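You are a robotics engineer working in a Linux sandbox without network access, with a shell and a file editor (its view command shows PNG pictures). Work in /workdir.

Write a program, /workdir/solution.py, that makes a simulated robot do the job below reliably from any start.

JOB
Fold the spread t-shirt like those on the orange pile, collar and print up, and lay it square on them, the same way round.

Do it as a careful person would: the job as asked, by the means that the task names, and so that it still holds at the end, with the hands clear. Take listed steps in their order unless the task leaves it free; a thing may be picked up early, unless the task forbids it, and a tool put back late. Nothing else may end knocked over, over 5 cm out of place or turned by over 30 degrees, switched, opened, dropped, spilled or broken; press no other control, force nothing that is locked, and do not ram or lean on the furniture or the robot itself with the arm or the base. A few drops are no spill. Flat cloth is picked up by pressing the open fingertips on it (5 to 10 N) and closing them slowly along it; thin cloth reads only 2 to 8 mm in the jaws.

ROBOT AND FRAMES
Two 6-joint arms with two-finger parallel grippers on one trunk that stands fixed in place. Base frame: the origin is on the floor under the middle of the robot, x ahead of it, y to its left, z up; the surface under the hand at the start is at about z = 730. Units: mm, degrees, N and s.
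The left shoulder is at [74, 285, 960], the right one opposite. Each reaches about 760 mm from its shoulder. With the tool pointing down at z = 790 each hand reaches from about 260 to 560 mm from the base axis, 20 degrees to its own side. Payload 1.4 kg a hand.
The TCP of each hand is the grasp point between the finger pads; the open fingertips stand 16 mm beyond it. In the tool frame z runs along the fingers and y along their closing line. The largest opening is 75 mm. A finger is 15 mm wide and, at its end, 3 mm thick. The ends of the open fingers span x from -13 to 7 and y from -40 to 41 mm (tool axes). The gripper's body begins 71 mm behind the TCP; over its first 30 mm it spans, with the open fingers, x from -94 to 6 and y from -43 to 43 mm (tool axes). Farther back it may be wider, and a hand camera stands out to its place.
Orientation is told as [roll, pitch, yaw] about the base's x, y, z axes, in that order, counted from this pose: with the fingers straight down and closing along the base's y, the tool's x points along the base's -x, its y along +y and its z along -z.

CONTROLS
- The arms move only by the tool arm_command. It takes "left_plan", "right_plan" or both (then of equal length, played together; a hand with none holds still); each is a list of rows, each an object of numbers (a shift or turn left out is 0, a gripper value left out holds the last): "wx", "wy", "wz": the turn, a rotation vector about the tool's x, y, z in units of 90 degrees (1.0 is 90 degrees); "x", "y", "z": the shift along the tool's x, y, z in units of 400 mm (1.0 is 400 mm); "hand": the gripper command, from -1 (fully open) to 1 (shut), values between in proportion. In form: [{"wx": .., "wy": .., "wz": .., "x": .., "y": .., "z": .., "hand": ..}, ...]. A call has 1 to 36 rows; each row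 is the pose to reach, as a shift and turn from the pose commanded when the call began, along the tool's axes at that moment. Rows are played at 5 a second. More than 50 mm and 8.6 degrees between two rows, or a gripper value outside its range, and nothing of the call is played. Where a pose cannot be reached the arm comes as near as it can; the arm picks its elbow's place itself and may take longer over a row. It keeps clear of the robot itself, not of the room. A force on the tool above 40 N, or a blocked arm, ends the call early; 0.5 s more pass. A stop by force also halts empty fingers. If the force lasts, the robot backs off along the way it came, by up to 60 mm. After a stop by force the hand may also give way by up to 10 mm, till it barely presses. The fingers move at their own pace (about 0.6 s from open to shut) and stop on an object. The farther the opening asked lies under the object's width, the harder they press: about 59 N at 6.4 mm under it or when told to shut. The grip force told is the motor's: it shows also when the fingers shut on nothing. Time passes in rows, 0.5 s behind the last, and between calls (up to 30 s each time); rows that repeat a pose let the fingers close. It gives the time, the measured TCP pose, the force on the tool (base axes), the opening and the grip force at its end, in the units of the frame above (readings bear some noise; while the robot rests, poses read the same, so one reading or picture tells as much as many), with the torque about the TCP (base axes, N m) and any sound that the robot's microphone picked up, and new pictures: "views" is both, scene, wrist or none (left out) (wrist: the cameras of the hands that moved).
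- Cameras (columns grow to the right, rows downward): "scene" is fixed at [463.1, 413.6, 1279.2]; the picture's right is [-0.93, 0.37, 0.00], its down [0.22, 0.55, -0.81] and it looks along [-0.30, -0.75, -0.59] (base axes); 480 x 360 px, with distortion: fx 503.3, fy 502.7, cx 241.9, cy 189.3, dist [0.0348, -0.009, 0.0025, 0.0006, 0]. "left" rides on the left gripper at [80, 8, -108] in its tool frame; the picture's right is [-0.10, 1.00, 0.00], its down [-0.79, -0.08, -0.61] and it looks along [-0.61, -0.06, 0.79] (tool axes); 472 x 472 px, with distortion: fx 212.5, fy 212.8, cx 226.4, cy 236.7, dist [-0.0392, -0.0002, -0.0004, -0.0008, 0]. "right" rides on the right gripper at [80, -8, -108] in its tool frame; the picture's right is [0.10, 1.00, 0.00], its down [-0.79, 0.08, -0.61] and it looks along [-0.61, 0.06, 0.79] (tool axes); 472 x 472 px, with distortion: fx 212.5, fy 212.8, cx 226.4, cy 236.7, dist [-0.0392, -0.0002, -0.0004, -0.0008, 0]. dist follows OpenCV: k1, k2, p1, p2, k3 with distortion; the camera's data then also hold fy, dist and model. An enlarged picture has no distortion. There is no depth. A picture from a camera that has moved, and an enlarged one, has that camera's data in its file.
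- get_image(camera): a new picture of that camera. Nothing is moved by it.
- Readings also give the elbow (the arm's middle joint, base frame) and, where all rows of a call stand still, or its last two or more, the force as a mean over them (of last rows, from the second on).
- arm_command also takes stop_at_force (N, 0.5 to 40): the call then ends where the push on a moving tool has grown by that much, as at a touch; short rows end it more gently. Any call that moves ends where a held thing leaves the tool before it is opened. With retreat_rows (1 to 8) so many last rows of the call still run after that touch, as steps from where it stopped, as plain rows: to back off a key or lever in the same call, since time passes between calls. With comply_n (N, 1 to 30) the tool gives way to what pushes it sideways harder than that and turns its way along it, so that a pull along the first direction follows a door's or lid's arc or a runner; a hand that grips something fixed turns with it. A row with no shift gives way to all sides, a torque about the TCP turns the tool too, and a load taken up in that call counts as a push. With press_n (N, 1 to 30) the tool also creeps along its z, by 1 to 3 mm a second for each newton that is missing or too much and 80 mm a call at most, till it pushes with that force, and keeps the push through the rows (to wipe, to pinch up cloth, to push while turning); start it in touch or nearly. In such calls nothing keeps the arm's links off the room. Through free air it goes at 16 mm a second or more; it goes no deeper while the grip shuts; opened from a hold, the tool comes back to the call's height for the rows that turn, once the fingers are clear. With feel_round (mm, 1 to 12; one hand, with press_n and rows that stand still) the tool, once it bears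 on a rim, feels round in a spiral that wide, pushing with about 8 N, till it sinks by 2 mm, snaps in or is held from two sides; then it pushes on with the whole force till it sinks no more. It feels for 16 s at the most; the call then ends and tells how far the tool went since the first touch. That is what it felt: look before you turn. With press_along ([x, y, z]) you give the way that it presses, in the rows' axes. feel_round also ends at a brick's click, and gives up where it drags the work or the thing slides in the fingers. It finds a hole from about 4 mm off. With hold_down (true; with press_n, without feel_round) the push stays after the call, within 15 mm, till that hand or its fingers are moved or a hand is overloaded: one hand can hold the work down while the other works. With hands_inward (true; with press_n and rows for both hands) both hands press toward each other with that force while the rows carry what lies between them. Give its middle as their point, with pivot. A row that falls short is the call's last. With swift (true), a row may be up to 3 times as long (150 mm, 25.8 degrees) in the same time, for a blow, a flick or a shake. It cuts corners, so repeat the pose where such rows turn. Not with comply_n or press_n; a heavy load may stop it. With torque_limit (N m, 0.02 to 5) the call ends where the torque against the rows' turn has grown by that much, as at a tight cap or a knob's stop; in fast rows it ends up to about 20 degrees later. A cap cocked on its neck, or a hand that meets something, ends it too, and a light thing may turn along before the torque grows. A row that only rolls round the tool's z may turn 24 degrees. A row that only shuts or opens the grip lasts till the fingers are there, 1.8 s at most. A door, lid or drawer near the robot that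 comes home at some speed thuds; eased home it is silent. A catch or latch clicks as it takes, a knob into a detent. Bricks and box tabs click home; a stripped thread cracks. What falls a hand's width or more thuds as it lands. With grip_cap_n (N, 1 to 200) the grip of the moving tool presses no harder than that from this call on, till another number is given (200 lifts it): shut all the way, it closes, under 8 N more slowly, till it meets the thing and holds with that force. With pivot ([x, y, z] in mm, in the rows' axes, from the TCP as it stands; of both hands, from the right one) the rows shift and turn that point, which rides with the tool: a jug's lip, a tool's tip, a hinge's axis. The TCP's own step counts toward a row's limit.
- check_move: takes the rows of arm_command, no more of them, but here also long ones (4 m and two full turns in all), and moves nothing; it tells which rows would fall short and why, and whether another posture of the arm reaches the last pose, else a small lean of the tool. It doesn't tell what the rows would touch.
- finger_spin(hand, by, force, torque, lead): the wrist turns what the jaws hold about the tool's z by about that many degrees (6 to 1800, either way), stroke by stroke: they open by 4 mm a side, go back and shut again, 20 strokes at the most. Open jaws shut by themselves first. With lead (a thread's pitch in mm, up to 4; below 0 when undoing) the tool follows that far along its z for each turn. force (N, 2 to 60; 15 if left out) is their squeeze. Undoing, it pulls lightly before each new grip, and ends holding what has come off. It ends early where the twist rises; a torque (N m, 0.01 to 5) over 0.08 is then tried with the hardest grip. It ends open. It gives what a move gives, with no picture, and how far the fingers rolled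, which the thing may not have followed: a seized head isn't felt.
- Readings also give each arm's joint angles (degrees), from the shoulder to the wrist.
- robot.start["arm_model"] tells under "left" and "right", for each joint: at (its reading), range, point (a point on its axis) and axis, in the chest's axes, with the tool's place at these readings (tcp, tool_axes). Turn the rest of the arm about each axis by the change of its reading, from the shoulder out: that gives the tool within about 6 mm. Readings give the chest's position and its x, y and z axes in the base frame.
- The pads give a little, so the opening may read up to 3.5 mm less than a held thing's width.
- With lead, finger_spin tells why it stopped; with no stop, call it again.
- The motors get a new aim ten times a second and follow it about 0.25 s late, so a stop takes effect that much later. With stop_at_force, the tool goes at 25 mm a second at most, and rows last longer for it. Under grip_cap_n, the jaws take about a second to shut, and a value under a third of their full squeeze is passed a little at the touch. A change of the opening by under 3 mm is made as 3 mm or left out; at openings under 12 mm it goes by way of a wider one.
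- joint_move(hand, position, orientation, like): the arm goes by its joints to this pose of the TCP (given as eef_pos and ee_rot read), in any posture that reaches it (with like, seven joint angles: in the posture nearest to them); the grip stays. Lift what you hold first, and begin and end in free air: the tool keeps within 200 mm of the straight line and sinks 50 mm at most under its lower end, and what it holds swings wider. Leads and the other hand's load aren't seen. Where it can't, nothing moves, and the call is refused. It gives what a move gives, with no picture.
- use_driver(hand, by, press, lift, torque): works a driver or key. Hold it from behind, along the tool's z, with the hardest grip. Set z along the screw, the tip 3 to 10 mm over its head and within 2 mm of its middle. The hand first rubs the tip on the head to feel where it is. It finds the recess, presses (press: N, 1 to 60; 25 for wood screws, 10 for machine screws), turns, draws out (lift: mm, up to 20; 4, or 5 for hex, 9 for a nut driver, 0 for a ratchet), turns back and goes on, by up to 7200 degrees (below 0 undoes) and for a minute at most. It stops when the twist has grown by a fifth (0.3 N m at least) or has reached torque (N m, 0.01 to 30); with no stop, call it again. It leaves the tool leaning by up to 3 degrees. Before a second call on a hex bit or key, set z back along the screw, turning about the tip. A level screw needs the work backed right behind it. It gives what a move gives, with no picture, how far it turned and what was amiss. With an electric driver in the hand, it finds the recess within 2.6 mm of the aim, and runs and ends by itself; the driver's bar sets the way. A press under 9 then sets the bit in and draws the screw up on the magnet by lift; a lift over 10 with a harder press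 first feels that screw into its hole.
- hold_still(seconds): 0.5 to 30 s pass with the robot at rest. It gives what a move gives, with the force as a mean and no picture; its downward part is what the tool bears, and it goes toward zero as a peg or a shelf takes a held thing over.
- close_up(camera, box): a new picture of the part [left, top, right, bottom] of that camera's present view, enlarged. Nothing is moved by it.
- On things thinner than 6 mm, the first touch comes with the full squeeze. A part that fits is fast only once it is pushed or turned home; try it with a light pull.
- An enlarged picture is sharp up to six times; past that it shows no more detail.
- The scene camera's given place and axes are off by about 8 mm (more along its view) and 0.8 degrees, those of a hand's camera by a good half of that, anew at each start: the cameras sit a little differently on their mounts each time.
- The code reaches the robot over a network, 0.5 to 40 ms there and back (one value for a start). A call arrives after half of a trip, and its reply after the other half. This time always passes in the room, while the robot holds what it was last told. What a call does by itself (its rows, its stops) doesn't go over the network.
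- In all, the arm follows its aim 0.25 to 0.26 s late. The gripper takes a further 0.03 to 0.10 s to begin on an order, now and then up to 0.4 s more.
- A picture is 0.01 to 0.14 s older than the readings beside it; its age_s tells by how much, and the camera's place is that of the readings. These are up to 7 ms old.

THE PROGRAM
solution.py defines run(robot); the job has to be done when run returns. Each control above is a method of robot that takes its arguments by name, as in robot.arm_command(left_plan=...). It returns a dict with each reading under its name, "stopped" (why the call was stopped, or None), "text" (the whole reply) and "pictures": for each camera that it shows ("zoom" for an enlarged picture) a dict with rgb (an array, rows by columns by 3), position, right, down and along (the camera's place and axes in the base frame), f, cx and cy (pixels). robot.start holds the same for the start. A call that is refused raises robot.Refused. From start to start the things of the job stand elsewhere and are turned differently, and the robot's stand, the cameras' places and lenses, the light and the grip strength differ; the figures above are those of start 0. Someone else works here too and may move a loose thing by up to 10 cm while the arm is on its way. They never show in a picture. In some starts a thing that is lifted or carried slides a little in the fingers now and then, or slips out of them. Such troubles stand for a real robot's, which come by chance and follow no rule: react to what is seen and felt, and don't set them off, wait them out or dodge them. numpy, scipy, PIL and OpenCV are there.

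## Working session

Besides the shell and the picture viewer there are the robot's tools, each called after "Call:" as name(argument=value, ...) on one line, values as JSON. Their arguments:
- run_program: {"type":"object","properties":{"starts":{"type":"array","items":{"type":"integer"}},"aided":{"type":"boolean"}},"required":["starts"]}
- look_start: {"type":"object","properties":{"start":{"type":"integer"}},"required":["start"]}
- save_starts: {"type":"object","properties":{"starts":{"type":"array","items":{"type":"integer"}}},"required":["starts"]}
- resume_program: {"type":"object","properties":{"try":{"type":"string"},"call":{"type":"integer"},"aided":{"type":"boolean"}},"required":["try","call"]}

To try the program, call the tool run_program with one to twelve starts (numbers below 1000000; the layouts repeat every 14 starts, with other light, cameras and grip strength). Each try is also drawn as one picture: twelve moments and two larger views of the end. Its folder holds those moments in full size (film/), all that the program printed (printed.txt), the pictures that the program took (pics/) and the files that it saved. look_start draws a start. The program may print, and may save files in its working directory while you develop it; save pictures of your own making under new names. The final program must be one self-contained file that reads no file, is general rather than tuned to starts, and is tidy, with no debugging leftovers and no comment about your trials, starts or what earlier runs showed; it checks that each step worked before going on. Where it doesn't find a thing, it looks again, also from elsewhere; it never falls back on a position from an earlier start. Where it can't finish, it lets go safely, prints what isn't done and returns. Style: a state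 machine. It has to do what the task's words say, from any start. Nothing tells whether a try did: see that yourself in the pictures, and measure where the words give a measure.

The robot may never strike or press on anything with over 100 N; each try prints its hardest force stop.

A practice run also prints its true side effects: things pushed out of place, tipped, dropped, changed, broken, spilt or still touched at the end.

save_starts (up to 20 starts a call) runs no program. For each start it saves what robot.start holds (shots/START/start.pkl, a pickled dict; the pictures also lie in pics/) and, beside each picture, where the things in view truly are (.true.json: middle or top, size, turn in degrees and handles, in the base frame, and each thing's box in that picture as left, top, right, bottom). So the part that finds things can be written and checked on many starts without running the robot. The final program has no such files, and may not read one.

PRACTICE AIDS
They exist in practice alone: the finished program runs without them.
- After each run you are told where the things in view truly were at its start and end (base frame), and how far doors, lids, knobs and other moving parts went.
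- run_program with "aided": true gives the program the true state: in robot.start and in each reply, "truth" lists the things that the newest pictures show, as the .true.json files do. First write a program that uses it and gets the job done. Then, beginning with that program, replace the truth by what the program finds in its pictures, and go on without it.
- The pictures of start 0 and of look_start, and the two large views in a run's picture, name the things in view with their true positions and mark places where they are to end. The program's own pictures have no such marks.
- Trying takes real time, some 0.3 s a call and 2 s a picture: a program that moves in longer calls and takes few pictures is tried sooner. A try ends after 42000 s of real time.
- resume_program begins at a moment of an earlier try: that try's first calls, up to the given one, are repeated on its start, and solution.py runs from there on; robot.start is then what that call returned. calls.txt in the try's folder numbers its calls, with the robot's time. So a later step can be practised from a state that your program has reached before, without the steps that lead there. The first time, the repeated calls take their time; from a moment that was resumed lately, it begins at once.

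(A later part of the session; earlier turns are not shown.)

```bash
cd /workdir; cat res.py
```

```text
"""Resuming a clean try: rebuild the calibration from its survey pictures, then experiment."""
import os,re,glob,json,pickle,numpy as np,cv2
from core import *
import core, wrap as W
def rebuild(robot,source):
    start=int(re.search(r'start(\d+)',os.getcwd()).group(1)); d=f'/workdir/runs/{source}_start{start}'
    core.Job.note=lambda self,*a: W.log('  >',*a); core.Job.note_look=lambda self,*c: self.hands.look(*c)
    spy=W.Spy(robot); spy.start=dict(robot.start,pictures={}); job=Job(spy); spy.job=job; spy.state='res'
    cache=d+'/errors.pkl'
    if not os.path.exists(cache):
        mounts={}
        for side,arm in job.arms.items():
            pic=robot.get_image(camera=side)['pictures'][side]; p,R=arm.reading
            mounts[side]=R.T@(np.array(pic['position'])-p),R.T@np.array([pic['right'],pic['down'],pic['along']]).T
        views=[]; keep={s:(a.reading,a.opening) for s,a in job.arms.items()}
        for f in sorted(glob.glob(d+'/pics/*.png'))[:10]:
            pic=json.load(open(f[:-3]+'json')); pic['rgb']=cv2.imread(f)[...,::-1].copy(); side=f[:-4].split('_')[-1]; arm=job.arms.get(side)
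            if arm:
                R=np.array([pic['right'],pic['down'],pic['along']]).T@mounts[side][1].T; U,_,V=np.linalg.svd(R); R=U@V
                arm.reading=np.array(pic['position'])-R@mounts[side][0],R; arm.opening=75
            views.append(View(pic,arm))
        pose=search(views[3:6],mirrored(PATTERN),CLOTH,range(-180,180,6))[0]
        shirt=fit(spread_shape,pose,[40,40,10],views[3:6],rough=20.0)[0]
        _,errors,agree=fit(spread_shape,shirt,[40,40,10],views,learn=True); W.log('agree',agree)
        for s,a in job.arms.items(): a.reading,a.opening=keep[s]
        pickle.dump({a.side:e for a,e in errors.items()},open(cache,'wb'))
    for s,e in pickle.load(open(cache,'rb')).items():
        a=job.arms[s]; a.error=e; a.goal=a.pose; W.log(s,e)
    return job,spy
def zoom(job,spy,point,name,r=45):
    v=job.hands.look('scene')[0]; c=v.pixels(np.array([point[:2]]),point[2])[0]
    box=[int(np.clip(c[0]-r*1.33,0,480-2.66*r)),int(np.clip(c[1]-r,0,360-2*r))]; box+=[box[0]+int(2.66*r),box[1]+2*r]
    cv2.imwrite(name+'.png',spy.r.close_up(camera='scene',box=box)['pictures']['zoom']['rgb'][...,::-1])
def bundle_look(job,m):
    hands=job.hands; l=hands.arms['left']; hands.go({'left':l.holding(l.tip+(0,150,60),tool(-10))}); hands.go({'left':PARK['left']})
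    hands.go({'right':hands.arms['right'].viewing(at(m[:2]-(-10,35),CLOTH),0,300)},{'right':OPEN},rest=1); hands.look('right')
def stepwise(robot,source):
    job,spy=rebuild(robot,source); hands,arms=job.hands,job.arms
    m=(arms['left'].tip+arms['right'].tip)/2; k=[0]
    def shot(): zoom(job,spy,m+(0,0,15),'z_%02d'%k[0],55); hands.look('left','right'); k[0]+=1
    shot(); hands.grip(dict.fromkeys(SIDES,18.0)); shot()
    goals={s:arms[s].goal for s in SIDES}
    for share,z in ((0.5,None),(1,None),(1.1,35),(0.9,60),(0.5,110)):
        poses={}
        for s,(outward,lift) in BRUSH.items():
            p,R=goals[s]; poses[s]=arms[s].holding(p+R@FINGERTIP+at(heading(90+outward)*45*share,z or lift),R)
        hands.go(poses,step=28.0); shot()
    bundle_look(job,m)
def run_number(): return int(re.search(r'(\d+)_',os.path.basename(os.getcwd())).group(1))
def assume_lag(arm,came_from):
    p,R=arm.pose; d=wrap(arm.posture(p,R)[0]-arm.posture(p+came_from,R)[0])
    arm.lag=np.clip(d,-FRICTION_LAG,FRICTION_LAG); arm.told=arm.nudged(*arm.reading,arm.lag); W.log('told-reading',arm.side,arm.told[0]-arm.reading[0])
LEFT=[(22,12),(45,12),(50,35),(22,110)]
RELEASES={0:(18,[(22,17),(45,17),(50,35),(22,110)]),
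          1:(18,[(0,16),(45,30),(50,45),(22,110)]),
          2:(18,[(-8,20),(-12,45),(-8,70),(0,110)]),
          3:(30,[(22,25),(45,25),(50,40),(22,110)]),
          4:(38,[(22,28),(45,28),(50,43),(22,110)]),
          5:(30,[(22,31),(45,31),(50,45),(22,110)]),
          6:(38,[(22,21),(45,21),(50,38),(22,110)])}
def release_variant(robot,source,k):
    job,spy=rebuild(robot,source); hands,arms=job.hands,job.arms; W.log('variant',k,RELEASES[k])
    for a in arms.values(): assume_lag(a,np.array([0,-8,32.]))
    m=(arms['left'].tip+arms['right'].tip)/2
    hands.look('right')
    op,way=RELEASES[k]; hands.grip({'left':18.0,'right':float(op)})
    routes={}
    for s,w in (('left',LEFT),('right',way)):
        p,R=arms[s].goal; routes[s]=[arms[s].holding(p+R@FINGERTIP+at(heading(90+BRUSH[s][0])*f,z),R) for f,z in w]
    hands.move({s:r[:2] for s,r in routes.items()},step=28.0); hands.look('right')
    hands.move({s:r[2:] for s,r in routes.items()},step=28.0)
    bundle_look(job,m)
def restore(robot,source):
    job,spy=rebuild(robot,source); start=int(re.search(r'start(\d+)',os.getcwd()).group(1)); d=f'/workdir/runs/{source}_start{start}'
    job.pile,job.shirt=pickle.load(open(d+'/things.pkl','rb')); job.shape=folded_shape; job.hands.reset(); return job,spy
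def carry_variant(robot,source,changes,stepwise=False,pace=(28.0,20.0),smooth=False):
    job,spy=restore(robot,source); hands=job.hands; W.log('variant',changes)
    for k,x in changes.items(): setattr(core,k,x)
    core.Job.note_look=lambda self,*c: None
    look_at,move=job.look_at,hands.move; job.find_pile=lambda:None; job.look_at=lambda s:[]; job.locate=lambda *a:None; k=[0]
    def stepped(routes,openings=None,**kw):
        if not(job.arms['right'].holds and len(routes['right'])>=4): return move(routes,openings,**kw)
        for pose in routes['right']:
            move({'right':[pose]},openings,**{**kw,'rest':0}); hands.look('right'); zoom(job,spy,job.arms['right'].tip+(50,0,-30),'z_%02d'%k[0],50); k[0]+=1
    def paced(routes,openings=None,**kw):
        if job.arms['right'].holds and len(routes['right'])>=4:
            kw['step']=pace[spy.state=='lay']; kw['spin']=min(7.5,7.5*kw['step']/20)
        return move(routes,openings,**kw)
    hands.move=stepped if stepwise else paced; W.log('pace',pace)
    spy.state='carry'; job.carry(); job.look_at=look_at; spy.state='lay'; job.lay(); hands.move=move; spy.state='laid'; W.log('LAID at call',spy.n); job.find_laid()
def spread(job,centre,direction,widths,roll,force,height=6.0,slide=0.0):
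    """open the fingers on the cloth; the hand slides along direction by this share of the widening"""
    arm,hands=job.arms['right'],job.hands; sign=1 if direction%360<180 else -1
    p,R=arm.touching(at(centre,PILE_TOP+height),direction%180-90,roll=sign*roll)
    ws=np.linspace(*widths,7)[1:]
    hands.go({'right':raised((p,R),55)},{'right':float(widths[0])}); hands.press({'right':(p,R)},force)
    hands.slide({'right':[sign*R[:,1]*slide*(STROKE_LAG+(w-widths[0])/2) for w in ws]},{'right':ws})
    hands.go({'right':raised(arm.goal,55)},step=28.0)
def smooth_variant(robot,source,before=(),after=(),strokes=True):
    job,spy=restore(robot,source); W.log('variant',before,after); spy.state='smooth'
    start=int(re.search(r'start(\d+)',os.getcwd()).group(1)); laid=job.find_laid()
    def extra(items):
        for (u,v),d,*rest in items: spread(job,place(job.pile,(local(job.pile,place(laid,(laid[3],0)))[0]+u,v)),job.pile[2]+d,*rest)
    extra(before)
    if strokes:
        for uv,direction in STROKES: job.stroke(place(laid,np.add(uv,(laid[3],0))),laid[2]+direction)
    extra(after); spy.state='laid'; job.find_laid()
def pat(job,u,sign,stop,height,opening=75.0,start=45.0):
    """push the side at sign*v in to stop mm outside the pile's edge"""
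    arm,hands=job.arms['right'],job.hands; pile=job.pile
    def pose(v,z): return arm.touching(at(place(pile,(u,sign*(pile[4]/2+v+9))),PILE_TOP+z),wrap(pile[2]+90))
    a,b=pose(start,height),pose(stop,height); W.log('pat',a[0],b[0],turn_of(a[1]@tool(0).T))
    hands.go({'right':raised(a,70)},{'right':opening}); hands.go({'right':a},step=25.0); hands.look('right')
    hands.go({'right':b},step=8.0); hands.look('right')
    hands.move({'right':[pose(stop+20,height),pose(stop+25,height+70)]},step=25.0)
def pat_variant(robot,source,pats,neck=True):
    job,spy=restore(robot,source); W.log('variant',pats); spy.state='smooth'; laid=job.find_laid()
    if neck: spread(job,place(job.pile,(local(job.pile,place(laid,(laid[3],0)))[0]-135,-5)),job.pile[2]+90,(15,62),8,5,6.0,1.0)
    for p in pats: pat(job,*p)
    spy.state='laid'; job.find_laid()
```

```bash
cd /workdir && sed -n 232,362p p5_job.py
```

```text
        laid = fit(folded_shape, guess, [20, 20, 8, 15, 15, 1], views, rough=20.0)[0]
        self.note("laid", laid - self.pile, rise, likeness(views, *folded_shape(laid)))
        if rise < THICKNESS / 2 or likeness(views, *folded_shape(laid)) < 0.7:
            raise Trouble("no folded shirt has come to lie on the pile")
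        return laid

    def find_hem(self, hem):
        """The frame at the middle of the hem, as the left hand sees it while the shoulders hang over it."""
        def end(p):
            return place(p, [(-300, -p[3]), (0, -p[3]), (0, p[3]), (-300, p[3])]), CLOTH + 6

        view, half = self.hands.look("left")[0], self.shirt[[4, 6]].mean()
        view.keep_edges(place(hem, [(-120, -half - 45), (50, -half - 45), (50, half + 45), (-120, half + 45)]), CLOTH)
        found, _, agree = fit(end, np.r_[hem, half], [15, 18, 4, 3], [view], rough=20.0)
        self.note("hem", found[:3], found[:3] - hem, agree, len(view.edge))
        return found[:3] if agree[0] > 0.7 else hem

    # ------------------------------------------------------------ handling

    def approach(self, side, pose):
        p, R = pose
        return [self.arms[side].holding(p + R @ FINGERTIP + UP * lift, R) for lift in (HOVER + 40, HOVER)]

    def hover(self, poses):
        """Bring the open hands over these poses; returns each one's picture."""
        if not all(poses.values()):
            raise Trouble("the shirt lies out of reach")
        self.hands.move({side: self.approach(side, pose) for side, pose in poses.items()}, dict.fromkeys(poses, OPEN), rest=1)
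        return dict(zip(poses, self.hands.look(*poses)))

    def press_on(self, poses, opening):
        """Press the open fingertips on the cloth; returns each hand's picture."""
        self.hands.go({side: raised(pose, 48) for side, pose in poses.items()}, dict.fromkeys(poses, opening))
        self.hands.press(poses, PINCH_FORCE)
        views = self.without_pile(self.hands.look(*poses))
        like = max(likeness([view], *self.outline(), reach=280) for view in views)
        self.note("pressed", like)
        if like < 0.4 and not any(arm.holds for arm in self.arms.values()):
            raise Trouble("the shirt has been moved")
        return dict(zip(poses, views))

    def pinch(self, slides, opening):
        """Close the fingertips slowly along the cloth, each hand sliding as told meanwhile."""
        shares = np.linspace(0, 1, 9)[1:]
        self.hands.slide({side: np.outer(shares, at(slide, 0)) for side, slide in slides.items()},
                         dict.fromkeys(slides, opening * (1 - shares)))
        self.hands.grip(dict.fromkeys(slides, SHUT))
        self.note_look(*slides)

    def check_hold(self, sides, complaint="the cloth slipped from the fingers"):
        if not all(self.arms[side].holds for side in sides):
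            raise Trouble(complaint)

    def sweep_in(self, edges):
        """Pinch the cloth at its edge: one finger bears on it, the other sweeps the edge in from the table."""
        def pose_at(side):
            edge = edges[side]
            return self.arms[side].touching(at(points[side] + outward[side] * (EDGE_OPENING / 2 - edge.bite), CLOTH),
                                            wrap(self.shirt[2] + edge.yaw), roll=edge.dip * np.sign(wrap(edge.yaw - edge.outward)))

        def inner_finger(side):
            return self.arms[side].tip - at(outward[side], 0) * EDGE_OPENING / 2

        outward = {side: heading(self.shirt[2] + edge.outward) for side, edge in edges.items()}
        points = {side: place(self.shirt, edge.uv) for side, edge in edges.items()}
        poses, offsets = {side: pose_at(side) for side in edges}, {}
        for side, view in self.hover(poses).items():
            point = place(self.track(view), edges[side].uv)
            offsets[side] = point - points[side]
            points[side] = point + outward[side] * (view.border(point, outward[side], CLOTH) or 0)
            poses[side] = pose_at(side) or poses[side]
        for side, view in self.press_on(poses, EDGE_OPENING).items():
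            bite = view.overhang(inner_finger(side), outward[side])
            self.note("overhang", side, bite)
            if bite < LEAST_BITE:
                points[side] = points[side] - outward[side] * min(edges[side].bite + 2 - bite, RETRIES[-1])
                self.hands.go({side: raised(poses[side], 25)}, step=25.0)
                view = self.press_on({side: pose_at(side) or poses[side]}, EDGE_OPENING)[side]
                self.note("overhang again", side, view.overhang(inner_finger(side), outward[side]))
        holds = {side: Hold(local(self.shirt, inner_finger(side)[:2] - offsets[side]), offsets[side]) for side in edges}
        self.pinch({side: -outward[side] * (EDGE_OPENING / 2 + edge.lag) for side, edge in edges.items()}, EDGE_OPENING)
        return holds

    def take_edges(self, edges, thickness):
        """Take these edges; a hand that has caught less than this thickness of cloth tries again, farther in."""
        holds = self.sweep_in(edges)
        for more in RETRIES:
            again = {side: edge._replace(bite=edge.bite + more, lag=edge.lag + more) for side, edge in edges.items()
                     if self.arms[side].opening < thickness}
            if again:
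                self.note("again", *again)
                self.hands.grip(dict.fromkeys(again, EDGE_OPENING))
                self.hands.go({side: raised(self.arms[side].goal, 40) for side in again}, step=25.0)
                holds.update(self.sweep_in(again))
        self.check_hold(edges, "the fingers did not catch the cloth")
        return holds

    def take_shoulders(self):
        """Take the strip by both shoulders: the left hand first, which then leans back to make room for the right."""
        def take(side, fold):
            edge = SHOULDER_EDGES[side]
            return self.take_edges({side: edge._replace(uv=edge.uv + (0, fold))}, 2.0)

        left = self.arms["left"]
        self.hands.go({"right": PARK["right"]})
        holds = take("left", self.shirt[5])
        self.hands.go({"left": left.holding(left.tip + UP * 14, attitude(self.shirt[2] - 90, *WAITING))})
        return {**holds, **take("right", -self.shirt[3])}

    def release(self, opening, sweeps):
        """Let go with both hands, brush over what was pinched so that it falls flat, and rise."""
        self.check_hold(SIDES)
        self.note_look(*SIDES, "scene")
        self.hands.grip(dict.fromkeys(SIDES, opening))
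        routes = {}
        for side, sweep in sweeps.items():
            p, R = self.arms[side].goal
            routes[side] = [self.arms[side].holding(p + R @ FINGERTIP + at(sweep * share, z), R)
                            for share, z in ((0.5, sweep[2]), (1, sweep[2]), (1.1, 35), (0.5, 110))]
        self.hands.move(routes, step=28.0)

    def drag(self, side, route):
        other = SIDES[side == "left"]
        self.hands.go({side: raised(route[0], HOVER), other: PARK[other]}, {side: SHUT})
        self.hands.press({side: route[0]}, 4.0)
        arm = self.arms[side]
        depth = arm.told[0][2] - arm.nudged(*route[0], -arm.error[:6])[0][2]
        told = [arm.nudged(*raised(pose, depth), -arm.error[:6]) for pose in route[1:]]
        self.hands.send(subdivide({side: arm.told}, {side: told}, 22.0, 7.5))
        arm.goal = route[-1]
        self.hands.go({side: raised(route[-1], HOVER)}, step=35.0)
```

```bash
cd /workdir && cat p1_head.py p2_arm.py p4_motion.py
```

```text
"""Fold a spread t-shirt and lay it on the pile of folded ones.

The shirt lies print up.  The steps, each checked in the hand cameras' pictures:

  survey   find the shirt and the pile; calibrate both arms on the shirt's outline
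  shift    slide the shirt under a fingertip until both hands can reach one fold line
  flip     lift it by that line and lay it down crosswise, print down, that side folded in
  side     fold the other side in
  halve    fold the shoulders over onto the hem, so that the print is up again
  carry    take it by that fold and bring it round to the pile's collar end
  lay      draw it onto the pile and let go
  smooth   stroke it flat
  inspect  compare it with the pile

A step that goes wrong leads to recover, which lets go, looks again and goes on from the form
that the shirt is in; if that does not help, give_up lets go and tells what is left to do.

Units are mm and degrees.  On the shirt, u runs from the collar to the hem and v across.
"""
from collections import namedtuple

import cv2
import numpy as np
from scipy.spatial.transform import Rotation

SIDES = ("left", "right")
UP = np.array([0.0, 0.0, 1.0])
TABLE = 730.0
CLOTH = TABLE + 3.0

# Half of the garment's pattern as (u, v), from the back of the neck round to the hem.
PATTERN = np.array([(15, 0), (10.6, 32.6), (0, 50.2), (11, 61.3), (48.7, 151), (89.3, 224),
                    (103.7, 238), (184.7, 187), (165.8, 149), (400, 148)])
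LENGTH, HALF_BODY = PATTERN[-1]


class Trouble(Exception):
    """A step cannot be carried out."""


# ---------------------------------------------------------------- geometry

def unit(v):
    return v / np.linalg.norm(v)


def cross(a, b):
    return np.array([a[1] * b[2] - a[2] * b[1], a[2] * b[0] - a[0] * b[2], a[0] * b[1] - a[1] * b[0]])


def wrap(degrees):
    return (degrees + 180.0) % 360.0 - 180.0


def heading(degrees):
    return np.array([np.cos(np.radians(degrees)), np.sin(np.radians(degrees))])


def bearing(v):
    return np.degrees(np.arctan2(v[1], v[0]))


def turn(vector):
    """Rotation matrix of a rotation vector in degrees."""
    return cv2.Rodrigues(np.radians(np.asarray(vector, float)))[0]


def turn_of(matrix):
    return Rotation.from_matrix(matrix).as_rotvec(degrees=True)


def tool(yaw, tilt=0.0, roll=0.0):
    """Tool axes: fingers down, rolled about the finger's width, tilted about the closing line, yawed."""
    return turn([0, 0, yaw]) @ turn([0, -tilt, 0]) @ turn([roll, 0, 0]) @ np.diag([-1.0, 1.0, -1.0])


def at(xy, z):
    return np.array([xy[0], xy[1], z], float)


def place(pose, uv):
    """Base-frame xy of points given in the frame (x, y, direction of u)."""
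    c, s = heading(pose[2])
    return np.asarray(uv, float) @ np.array([[c, s], [-s, c]]) + pose[:2]


def local(pose, xy):
    c, s = heading(pose[2])
    return (np.asarray(xy, float) - pose[:2]) @ np.array([[c, -s], [s, c]])


# ---------------------------------------------------------------- arms

JOINTS = [0, 1, 3, 4, 5, 6]
FINGERTIP = np.array([-3.0, 0.0, 16.0])
CAMERA = np.array([85.0, 0.0, -112.0])
SIGHT = unit(np.array([-0.2, 0.0, 1.0]))  # the middle of what a hand camera sees past the fingers
SHELF = np.array([(-500, -440, 0), (150, 440, 850)], float)  # the robot's own stand
FOOT_RADIUS, FOOT_TOP = 45.0, 960.0
FRICTION_LAG = np.array([0.3, 1.1, 0.8, 0.9, 0.75, 0.9])  # degrees by which each joint trails its command
COMPLIANCE = np.array([0.65, 0.65, 0.65, 1.7, 3.0, 3.0])  # degrees by which each joint yields to 1 N m
HAND_BALLS = np.array([(0, 0, 0, 12), (-12, 0, -40, 25), (-45, 0, -85, 50), (-45, 45, -70, 38), (-45, -45, -70, 38),
                       (-44, 0, -125, 35), (10, 0, -124, 10), (45, 0, -118, 10), (*CAMERA, 24)], float)


class Arm:
    """One arm: closed-form kinematics, its calibration, and the pose it was last told."""

    def __init__(self, side, start):
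        self.side = side
        model = start["arm_model"][side]
        chest, axes = np.array(start["chest position"]), np.array(start["chest axes"]).T
        points = np.array(model["point"])[JOINTS] @ axes.T + chest
        lines = np.array(model["axis"])[JOINTS] @ axes.T
        tcp, R = axes @ model["tcp"] + chest, axes @ np.array(model["tool_axes"]).T
        wrist = points[5] + lines[5] * ((points[4] - points[5]) @ lines[5])
        self.base = points[0]
        self.shoulder = np.linalg.norm((points[1] - points[0])[:2]), points[1][2]
        self.links = [np.linalg.norm(b - a) for a, b in zip(points[1:4], (points[2], points[3], wrist))]
        self.wrist = R.T @ (wrist - tcp)
        angles, _, own = self.posture(tcp, R)
        sign = np.sign((own * lines).sum(1))
        ends = sign[:, None] * (np.array(model["range"])[JOINTS] - np.array(model["at"])[JOINTS, None])
        self.limits = np.sort(ends, axis=1) + angles[:, None]
        self.error = np.zeros(12)  # six joint offsets, then the camera mount's turn and shift
        self.lag = np.zeros(6)
        self.read(start)
        self.told = self.goal = self.reading

    def posture(self, p, R):
        """Joint angles, points and axes for a tool pose; out of reach, the arm is straight."""
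        upper, fore, neck = self.links
        wrist, z = p + R @ self.wrist, R[:, 2]
        out = unit(at(wrist - self.base, 0))
        across = cross(UP, out)
        drop = unit(z - across * (z @ across))
        shoulder = at(self.base + out * self.shoulder[0], self.shoulder[1])
        end = wrist - neck * drop
        span = np.linalg.norm(end - shoulder)
        bend = np.arccos(np.clip((span ** 2 - upper ** 2 - fore ** 2) / (2 * upper * fore), -1, 1))
        first = (np.arctan2((end - shoulder) @ out, (end - shoulder)[2])
                 - np.arctan2(fore * np.sin(bend), upper + fore * np.cos(bend)))
        elbow = shoulder + upper * (np.sin(first) * out + np.cos(first) * UP)
        swing = cross(across, drop)
        angles = wrap(np.degrees([np.arctan2(out[1], out[0]), first, bend,
                                  np.arctan2(drop @ out, drop[2]) - first - bend,
                                  np.arctan2(cross(drop, z) @ swing, drop @ z),
                                  np.arctan2(cross(swing, R[:, 0]) @ z, swing @ R[:, 0])]))
        return (angles, np.array([self.base, shoulder, elbow, end, wrist, wrist]),
                np.array([UP, across, across, across, swing, z]))

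    def clears(self, p, R):
        """True if the pose keeps the hand off the robot's stand and off the foot of its own arm."""
        centres = p + HAND_BALLS[:, :3] @ R.T
        stand = np.linalg.norm(centres - np.clip(centres, *SHELF), axis=1)
        foot = np.linalg.norm(centres - np.clip(centres, at(self.base, 0), at(self.base, FOOT_TOP)), axis=1) - FOOT_RADIUS
        return bool(np.all(np.minimum(stand, foot) > HAND_BALLS[:, 3] + 10))

    def reaches(self, p, R):
        """True if the pose is clear and leaves room at every joint."""
        angles = self.posture(p, R)[0]
        return bool(self.clears(p, R) and angles[2] > 30 and np.all(angles > self.limits[:, 0] + 7)
                    and np.all(angles < self.limits[:, 1] - 7))

    def leanings(self, p, R):
        axis = cross(unit(at(p - self.base, 0)), UP)
        return (turn(axis * lean) @ R for lean in sorted(range(-40, 70, 2), key=abs))

    def touching(self, tip, yaw, most=46, roll=0.0):
        """The most upright pose with the fingertips at tip and room above it, or None."""
        for tilt in sorted(range(-30, most + 1, 2), key=abs):
            R = tool(yaw, 0, roll) @ turn([0, -tilt, 0])
            p = tip - R @ FINGERTIP + UP * 10 * abs(R[2, 0])
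            if all(self.reaches(p + UP * lift, R) for lift in (-25, 0, 60)):
                return p, R
        return None

    def holding(self, tip, R):
        """The pose with the fingertips at tip, leaned from R in the arm's plane no more than it takes."""
        for leaned in self.leanings(tip, R):
            if self.reaches(tip - leaned @ FINGERTIP, leaned):
                return tip - leaned @ FINGERTIP, leaned
        raise Trouble(f"the {self.side} hand cannot reach {np.round(tip)}")

    def viewing(self, point, yaw, distance):
        """A pose from which the hand's camera has the point in plain view."""
        for R in self.leanings(point, tool(yaw)):
            p = point - R @ (SIGHT * distance + CAMERA)
            if self.reaches(p, R):
                return p, R
        raise Trouble(f"the {self.side} camera cannot be brought over {np.round(point)}")

    def balls(self, p, R):
        """Centres and radii of balls that cover the arm."""
        _, (_, shoulder, elbow, end, wrist, _), axes = self.posture(p, R)
        chain = np.vstack([np.linspace(shoulder, elbow, 5), np.linspace(elbow, end, 7), wrist, wrist + 40 * axes[4]])
        return (np.vstack([chain, p + HAND_BALLS[:, :3] @ R.T]),
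                np.r_[[42] * 5, [35] * 6, 45, 40, 40, HAND_BALLS[:, 3]])

    def twists(self, p, R, point):
        """6 x 6: the turn (degrees) of the tool and the shift of a point on it, per degree of each joint."""
        _, points, axes = self.posture(p, R)
        return np.vstack([axes.T, np.radians(np.cross(axes, point - points)).T])

    def nudged(self, p, R, joints):
        step = self.twists(p, R, p) @ joints
        return p + step[3:], turn(step[:3]) @ R

    def read(self, reply):
        R = Rotation.from_euler("xyz", reply[self.side + "_ee_rot"], degrees=True).as_matrix() @ tool(0)
        self.reading = np.array(reply[self.side + "_eef_pos"], float), R
        self.angles = reply[self.side + "_joint angles"]
        self.opening = reply[self.side + "_opening"]
        self.force = np.array(reply[self.side + "_force"], float)

    @property
    def pose(self):
        """Where the tool truly is."""
        return self.nudged(*self.reading, self.error[:6])

    @property
    def tip(self):
        p, R = self.pose
        return p + R @ FINGERTIP

    @property
    def holds(self):
        """True if the fingers are shut with cloth between them."""
        return 0.3 < self.opening < 10

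    def aims(self, poses):
        """What to command for these true poses, allowing for the joints' offsets and friction."""
        before, result = self.posture(*self.pose)[0], []
        for p, R in poses:
            angles = self.posture(p, R)[0]
            self.lag = np.clip(self.lag + wrap(angles - before), -FRICTION_LAG, FRICTION_LAG)
            result.append(self.nudged(p, R, self.lag - self.error[:6]))
            before = angles
        return result

    def bearing_down(self, pose, force):
        """The command that, instead of this one, pushes the fingertips straight down with this much more force."""
        lever = np.degrees(self.twists(*self.reading, self.reading[0] + self.reading[1] @ FINGERTIP)[5]) / 1000
        return self.nudged(*pose, -COMPLIANCE * lever * force)

    def row(self, p, R):
        shift = self.told[1].T @ (p - self.told[0]) / 400
        spin = turn_of(self.told[1].T @ R) / 90
        return {key: float(value) for key, value in zip(("x", "y", "z", "wx", "wy", "wz"), (*shift, *spin))}


def gap(arms, poses):
    """The least distance between the two arms in these poses."""
    (a, ra), (b, rb) = (arms[side].balls(*poses[side]) for side in SIDES)
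    return (np.linalg.norm(a[:, None] - b, axis=2) - ra[:, None] - rb).min()


# ---------------------------------------------------------------- motion

OPEN, SHUT = 75.0, 0.0
HOVER = 85.0
PINCH_FORCE = 7.0
PARK = {"left": (np.array([310.0, 430.0, 990.0]), tool(0, 5)), "right": (np.array([310.0, -430.0, 990.0]), tool(0, 5))}


def raised(pose, lift):
    return pose[0] + UP * lift, pose[1]


def subdivide(starts, routes, step, spin):
    """Rows through the routes' poses, the same number for each hand, none longer than step and spin."""
    paths, last = {side: [] for side in routes}, dict(starts)
    for poses in zip(*routes.values()):
        legs = {side: (p - last[side][0], turn_of(last[side][1].T @ R)) for side, (p, R) in zip(routes, poses)}
        count = max(max(np.linalg.norm(shift) / step, np.linalg.norm(w) / spin) for shift, w in legs.values())
        for side, (shift, w) in legs.items():
            p, R = last[side]
            shares = np.linspace(0, 1, max(1, int(np.ceil(count))) + 1)[1:]
            paths[side] += [(p + shift * share, R @ turn(w * share)) for share in shares]
        last = dict(zip(routes, poses))
    return paths


class Hands:
    """Both arms, moved through true poses in the base frame."""

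    def __init__(self, robot):
        self.robot = robot
        self.arms = {side: Arm(side, robot.start) for side in SIDES}

    def views(self, reply):
        return [View(picture, self.arms.get(name)) for name, picture in reply["pictures"].items()]

    def look(self, *cameras):
        return [view for camera in cameras for view in self.views(self.robot.get_image(camera=camera))]

    def send(self, paths, openings=None):
        """Command these poses row by row; an opening is one width or a width for each row."""
        count = len(next(iter(paths.values())))
        for first in range(0, count, 36):
            plans = {side: [self.arms[side].row(*pose) for pose in path[first:first + 36]]
                     for side, path in paths.items()}
            for side, opening in (openings or {}).items():
                for row, width in zip(plans[side], np.broadcast_to(opening, count)[first:]):
                    row["hand"] = float(1 - 2 * width / OPEN)
            reply = self.robot.arm_command(**{side + "_plan": plan for side, plan in plans.items()})
            for arm in self.arms.values():
                arm.read(reply)
            ended_early = reply["stopped"] or next((key for key in reply if "out of reach" in key), None)
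            for side, path in paths.items():
                self.arms[side].told = self.arms[side].reading if ended_early else path[first:first + 36][-1]
            if ended_early:
                for side in paths:
                    self.arms[side].goal = self.arms[side].pose
                raise Trouble(ended_early)

    def move(self, routes, openings=None, step=42.0, spin=7.5, rest=0):
        """Go through each hand's poses in straight lines."""
        paths = subdivide({side: self.arms[side].goal for side in routes}, routes, step, spin)
        aims = {side: self.arms[side].aims(path + path[-1:] * rest) for side, path in paths.items()}
        for side, route in routes.items():
            self.arms[side].goal = route[-1]
        self.send(subdivide({side: self.arms[side].told for side in routes}, aims, 49.0, 8.4), openings)

    def possible(self, routes):
        """True if the robot itself sees no trouble in going through these poses."""
        plans = {side + "_plan": [arm.row(*arm.nudged(*pose, -arm.error[:6])) for pose in routes[side]]
                 for side, arm in self.arms.items()}
        return "fall short" not in self.robot.check_move(**plans)["text"]

    def go(self, poses, openings=None, **pace):
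        self.move({side: [pose] for side, pose in poses.items()}, openings, **pace)

    def reset(self):
        """Command each arm, in free air, to where it reads, so that its commanded pose is known exactly."""
        for side, arm in self.arms.items():
            p, R = arm.told = arm.reading
            orientation = Rotation.from_matrix(R @ tool(0).T).as_euler("xyz", degrees=True)
            arm.read(self.robot.joint_move(hand=side, position=p.tolist(), orientation=orientation.tolist(), like=arm.angles))
            arm.goal = arm.pose

    def grip(self, openings):
        self.send({side: [self.arms[side].told] * np.size(width) for side, width in openings.items()}, openings)

    def slide(self, shifts, openings):
        """Shift hands that bear on something, a row for each shift, without changing their push."""
        paths = {side: [(self.arms[side].told[0] + shift, self.arms[side].told[1]) for shift in rows] for side, rows in shifts.items()}
        for side, rows in shifts.items():
            self.arms[side].goal = self.arms[side].goal[0] + rows[-1], self.arms[side].goal[1]
        self.send(paths, openings)

    def press(self, poses, force):
        """Come down from above onto these poses and bear on what lies there with about this force."""
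        self.go({side: raised(pose, 25) for side, pose in poses.items()}, step=28.0)
        self.go({side: raised(pose, 12) for side, pose in poses.items()})
        arms = [self.arms[side] for side in poses]
        idle = {arm: np.clip(arm.force[2], -1, 3) for arm in arms}
        aims = {arm.side: arm.aims([raised(poses[arm.side], 3)]) for arm in arms}
        for arm in arms:
            arm.goal = poses[arm.side]
            aims[arm.side].append(arm.bearing_down(aims[arm.side][0], force))
        for _ in range(4):
            self.send(subdivide({arm.side: arm.told for arm in arms}, aims, 12.0, 4.0))
            short = {arm: np.clip(force + idle[arm] - arm.force[2], -4, 4) for arm in arms}
            if max(map(abs, short.values())) < 2.0:
                break
            aims = {arm.side: [arm.bearing_down(arm.told, 0.8 * short[arm])] for arm in arms}
```

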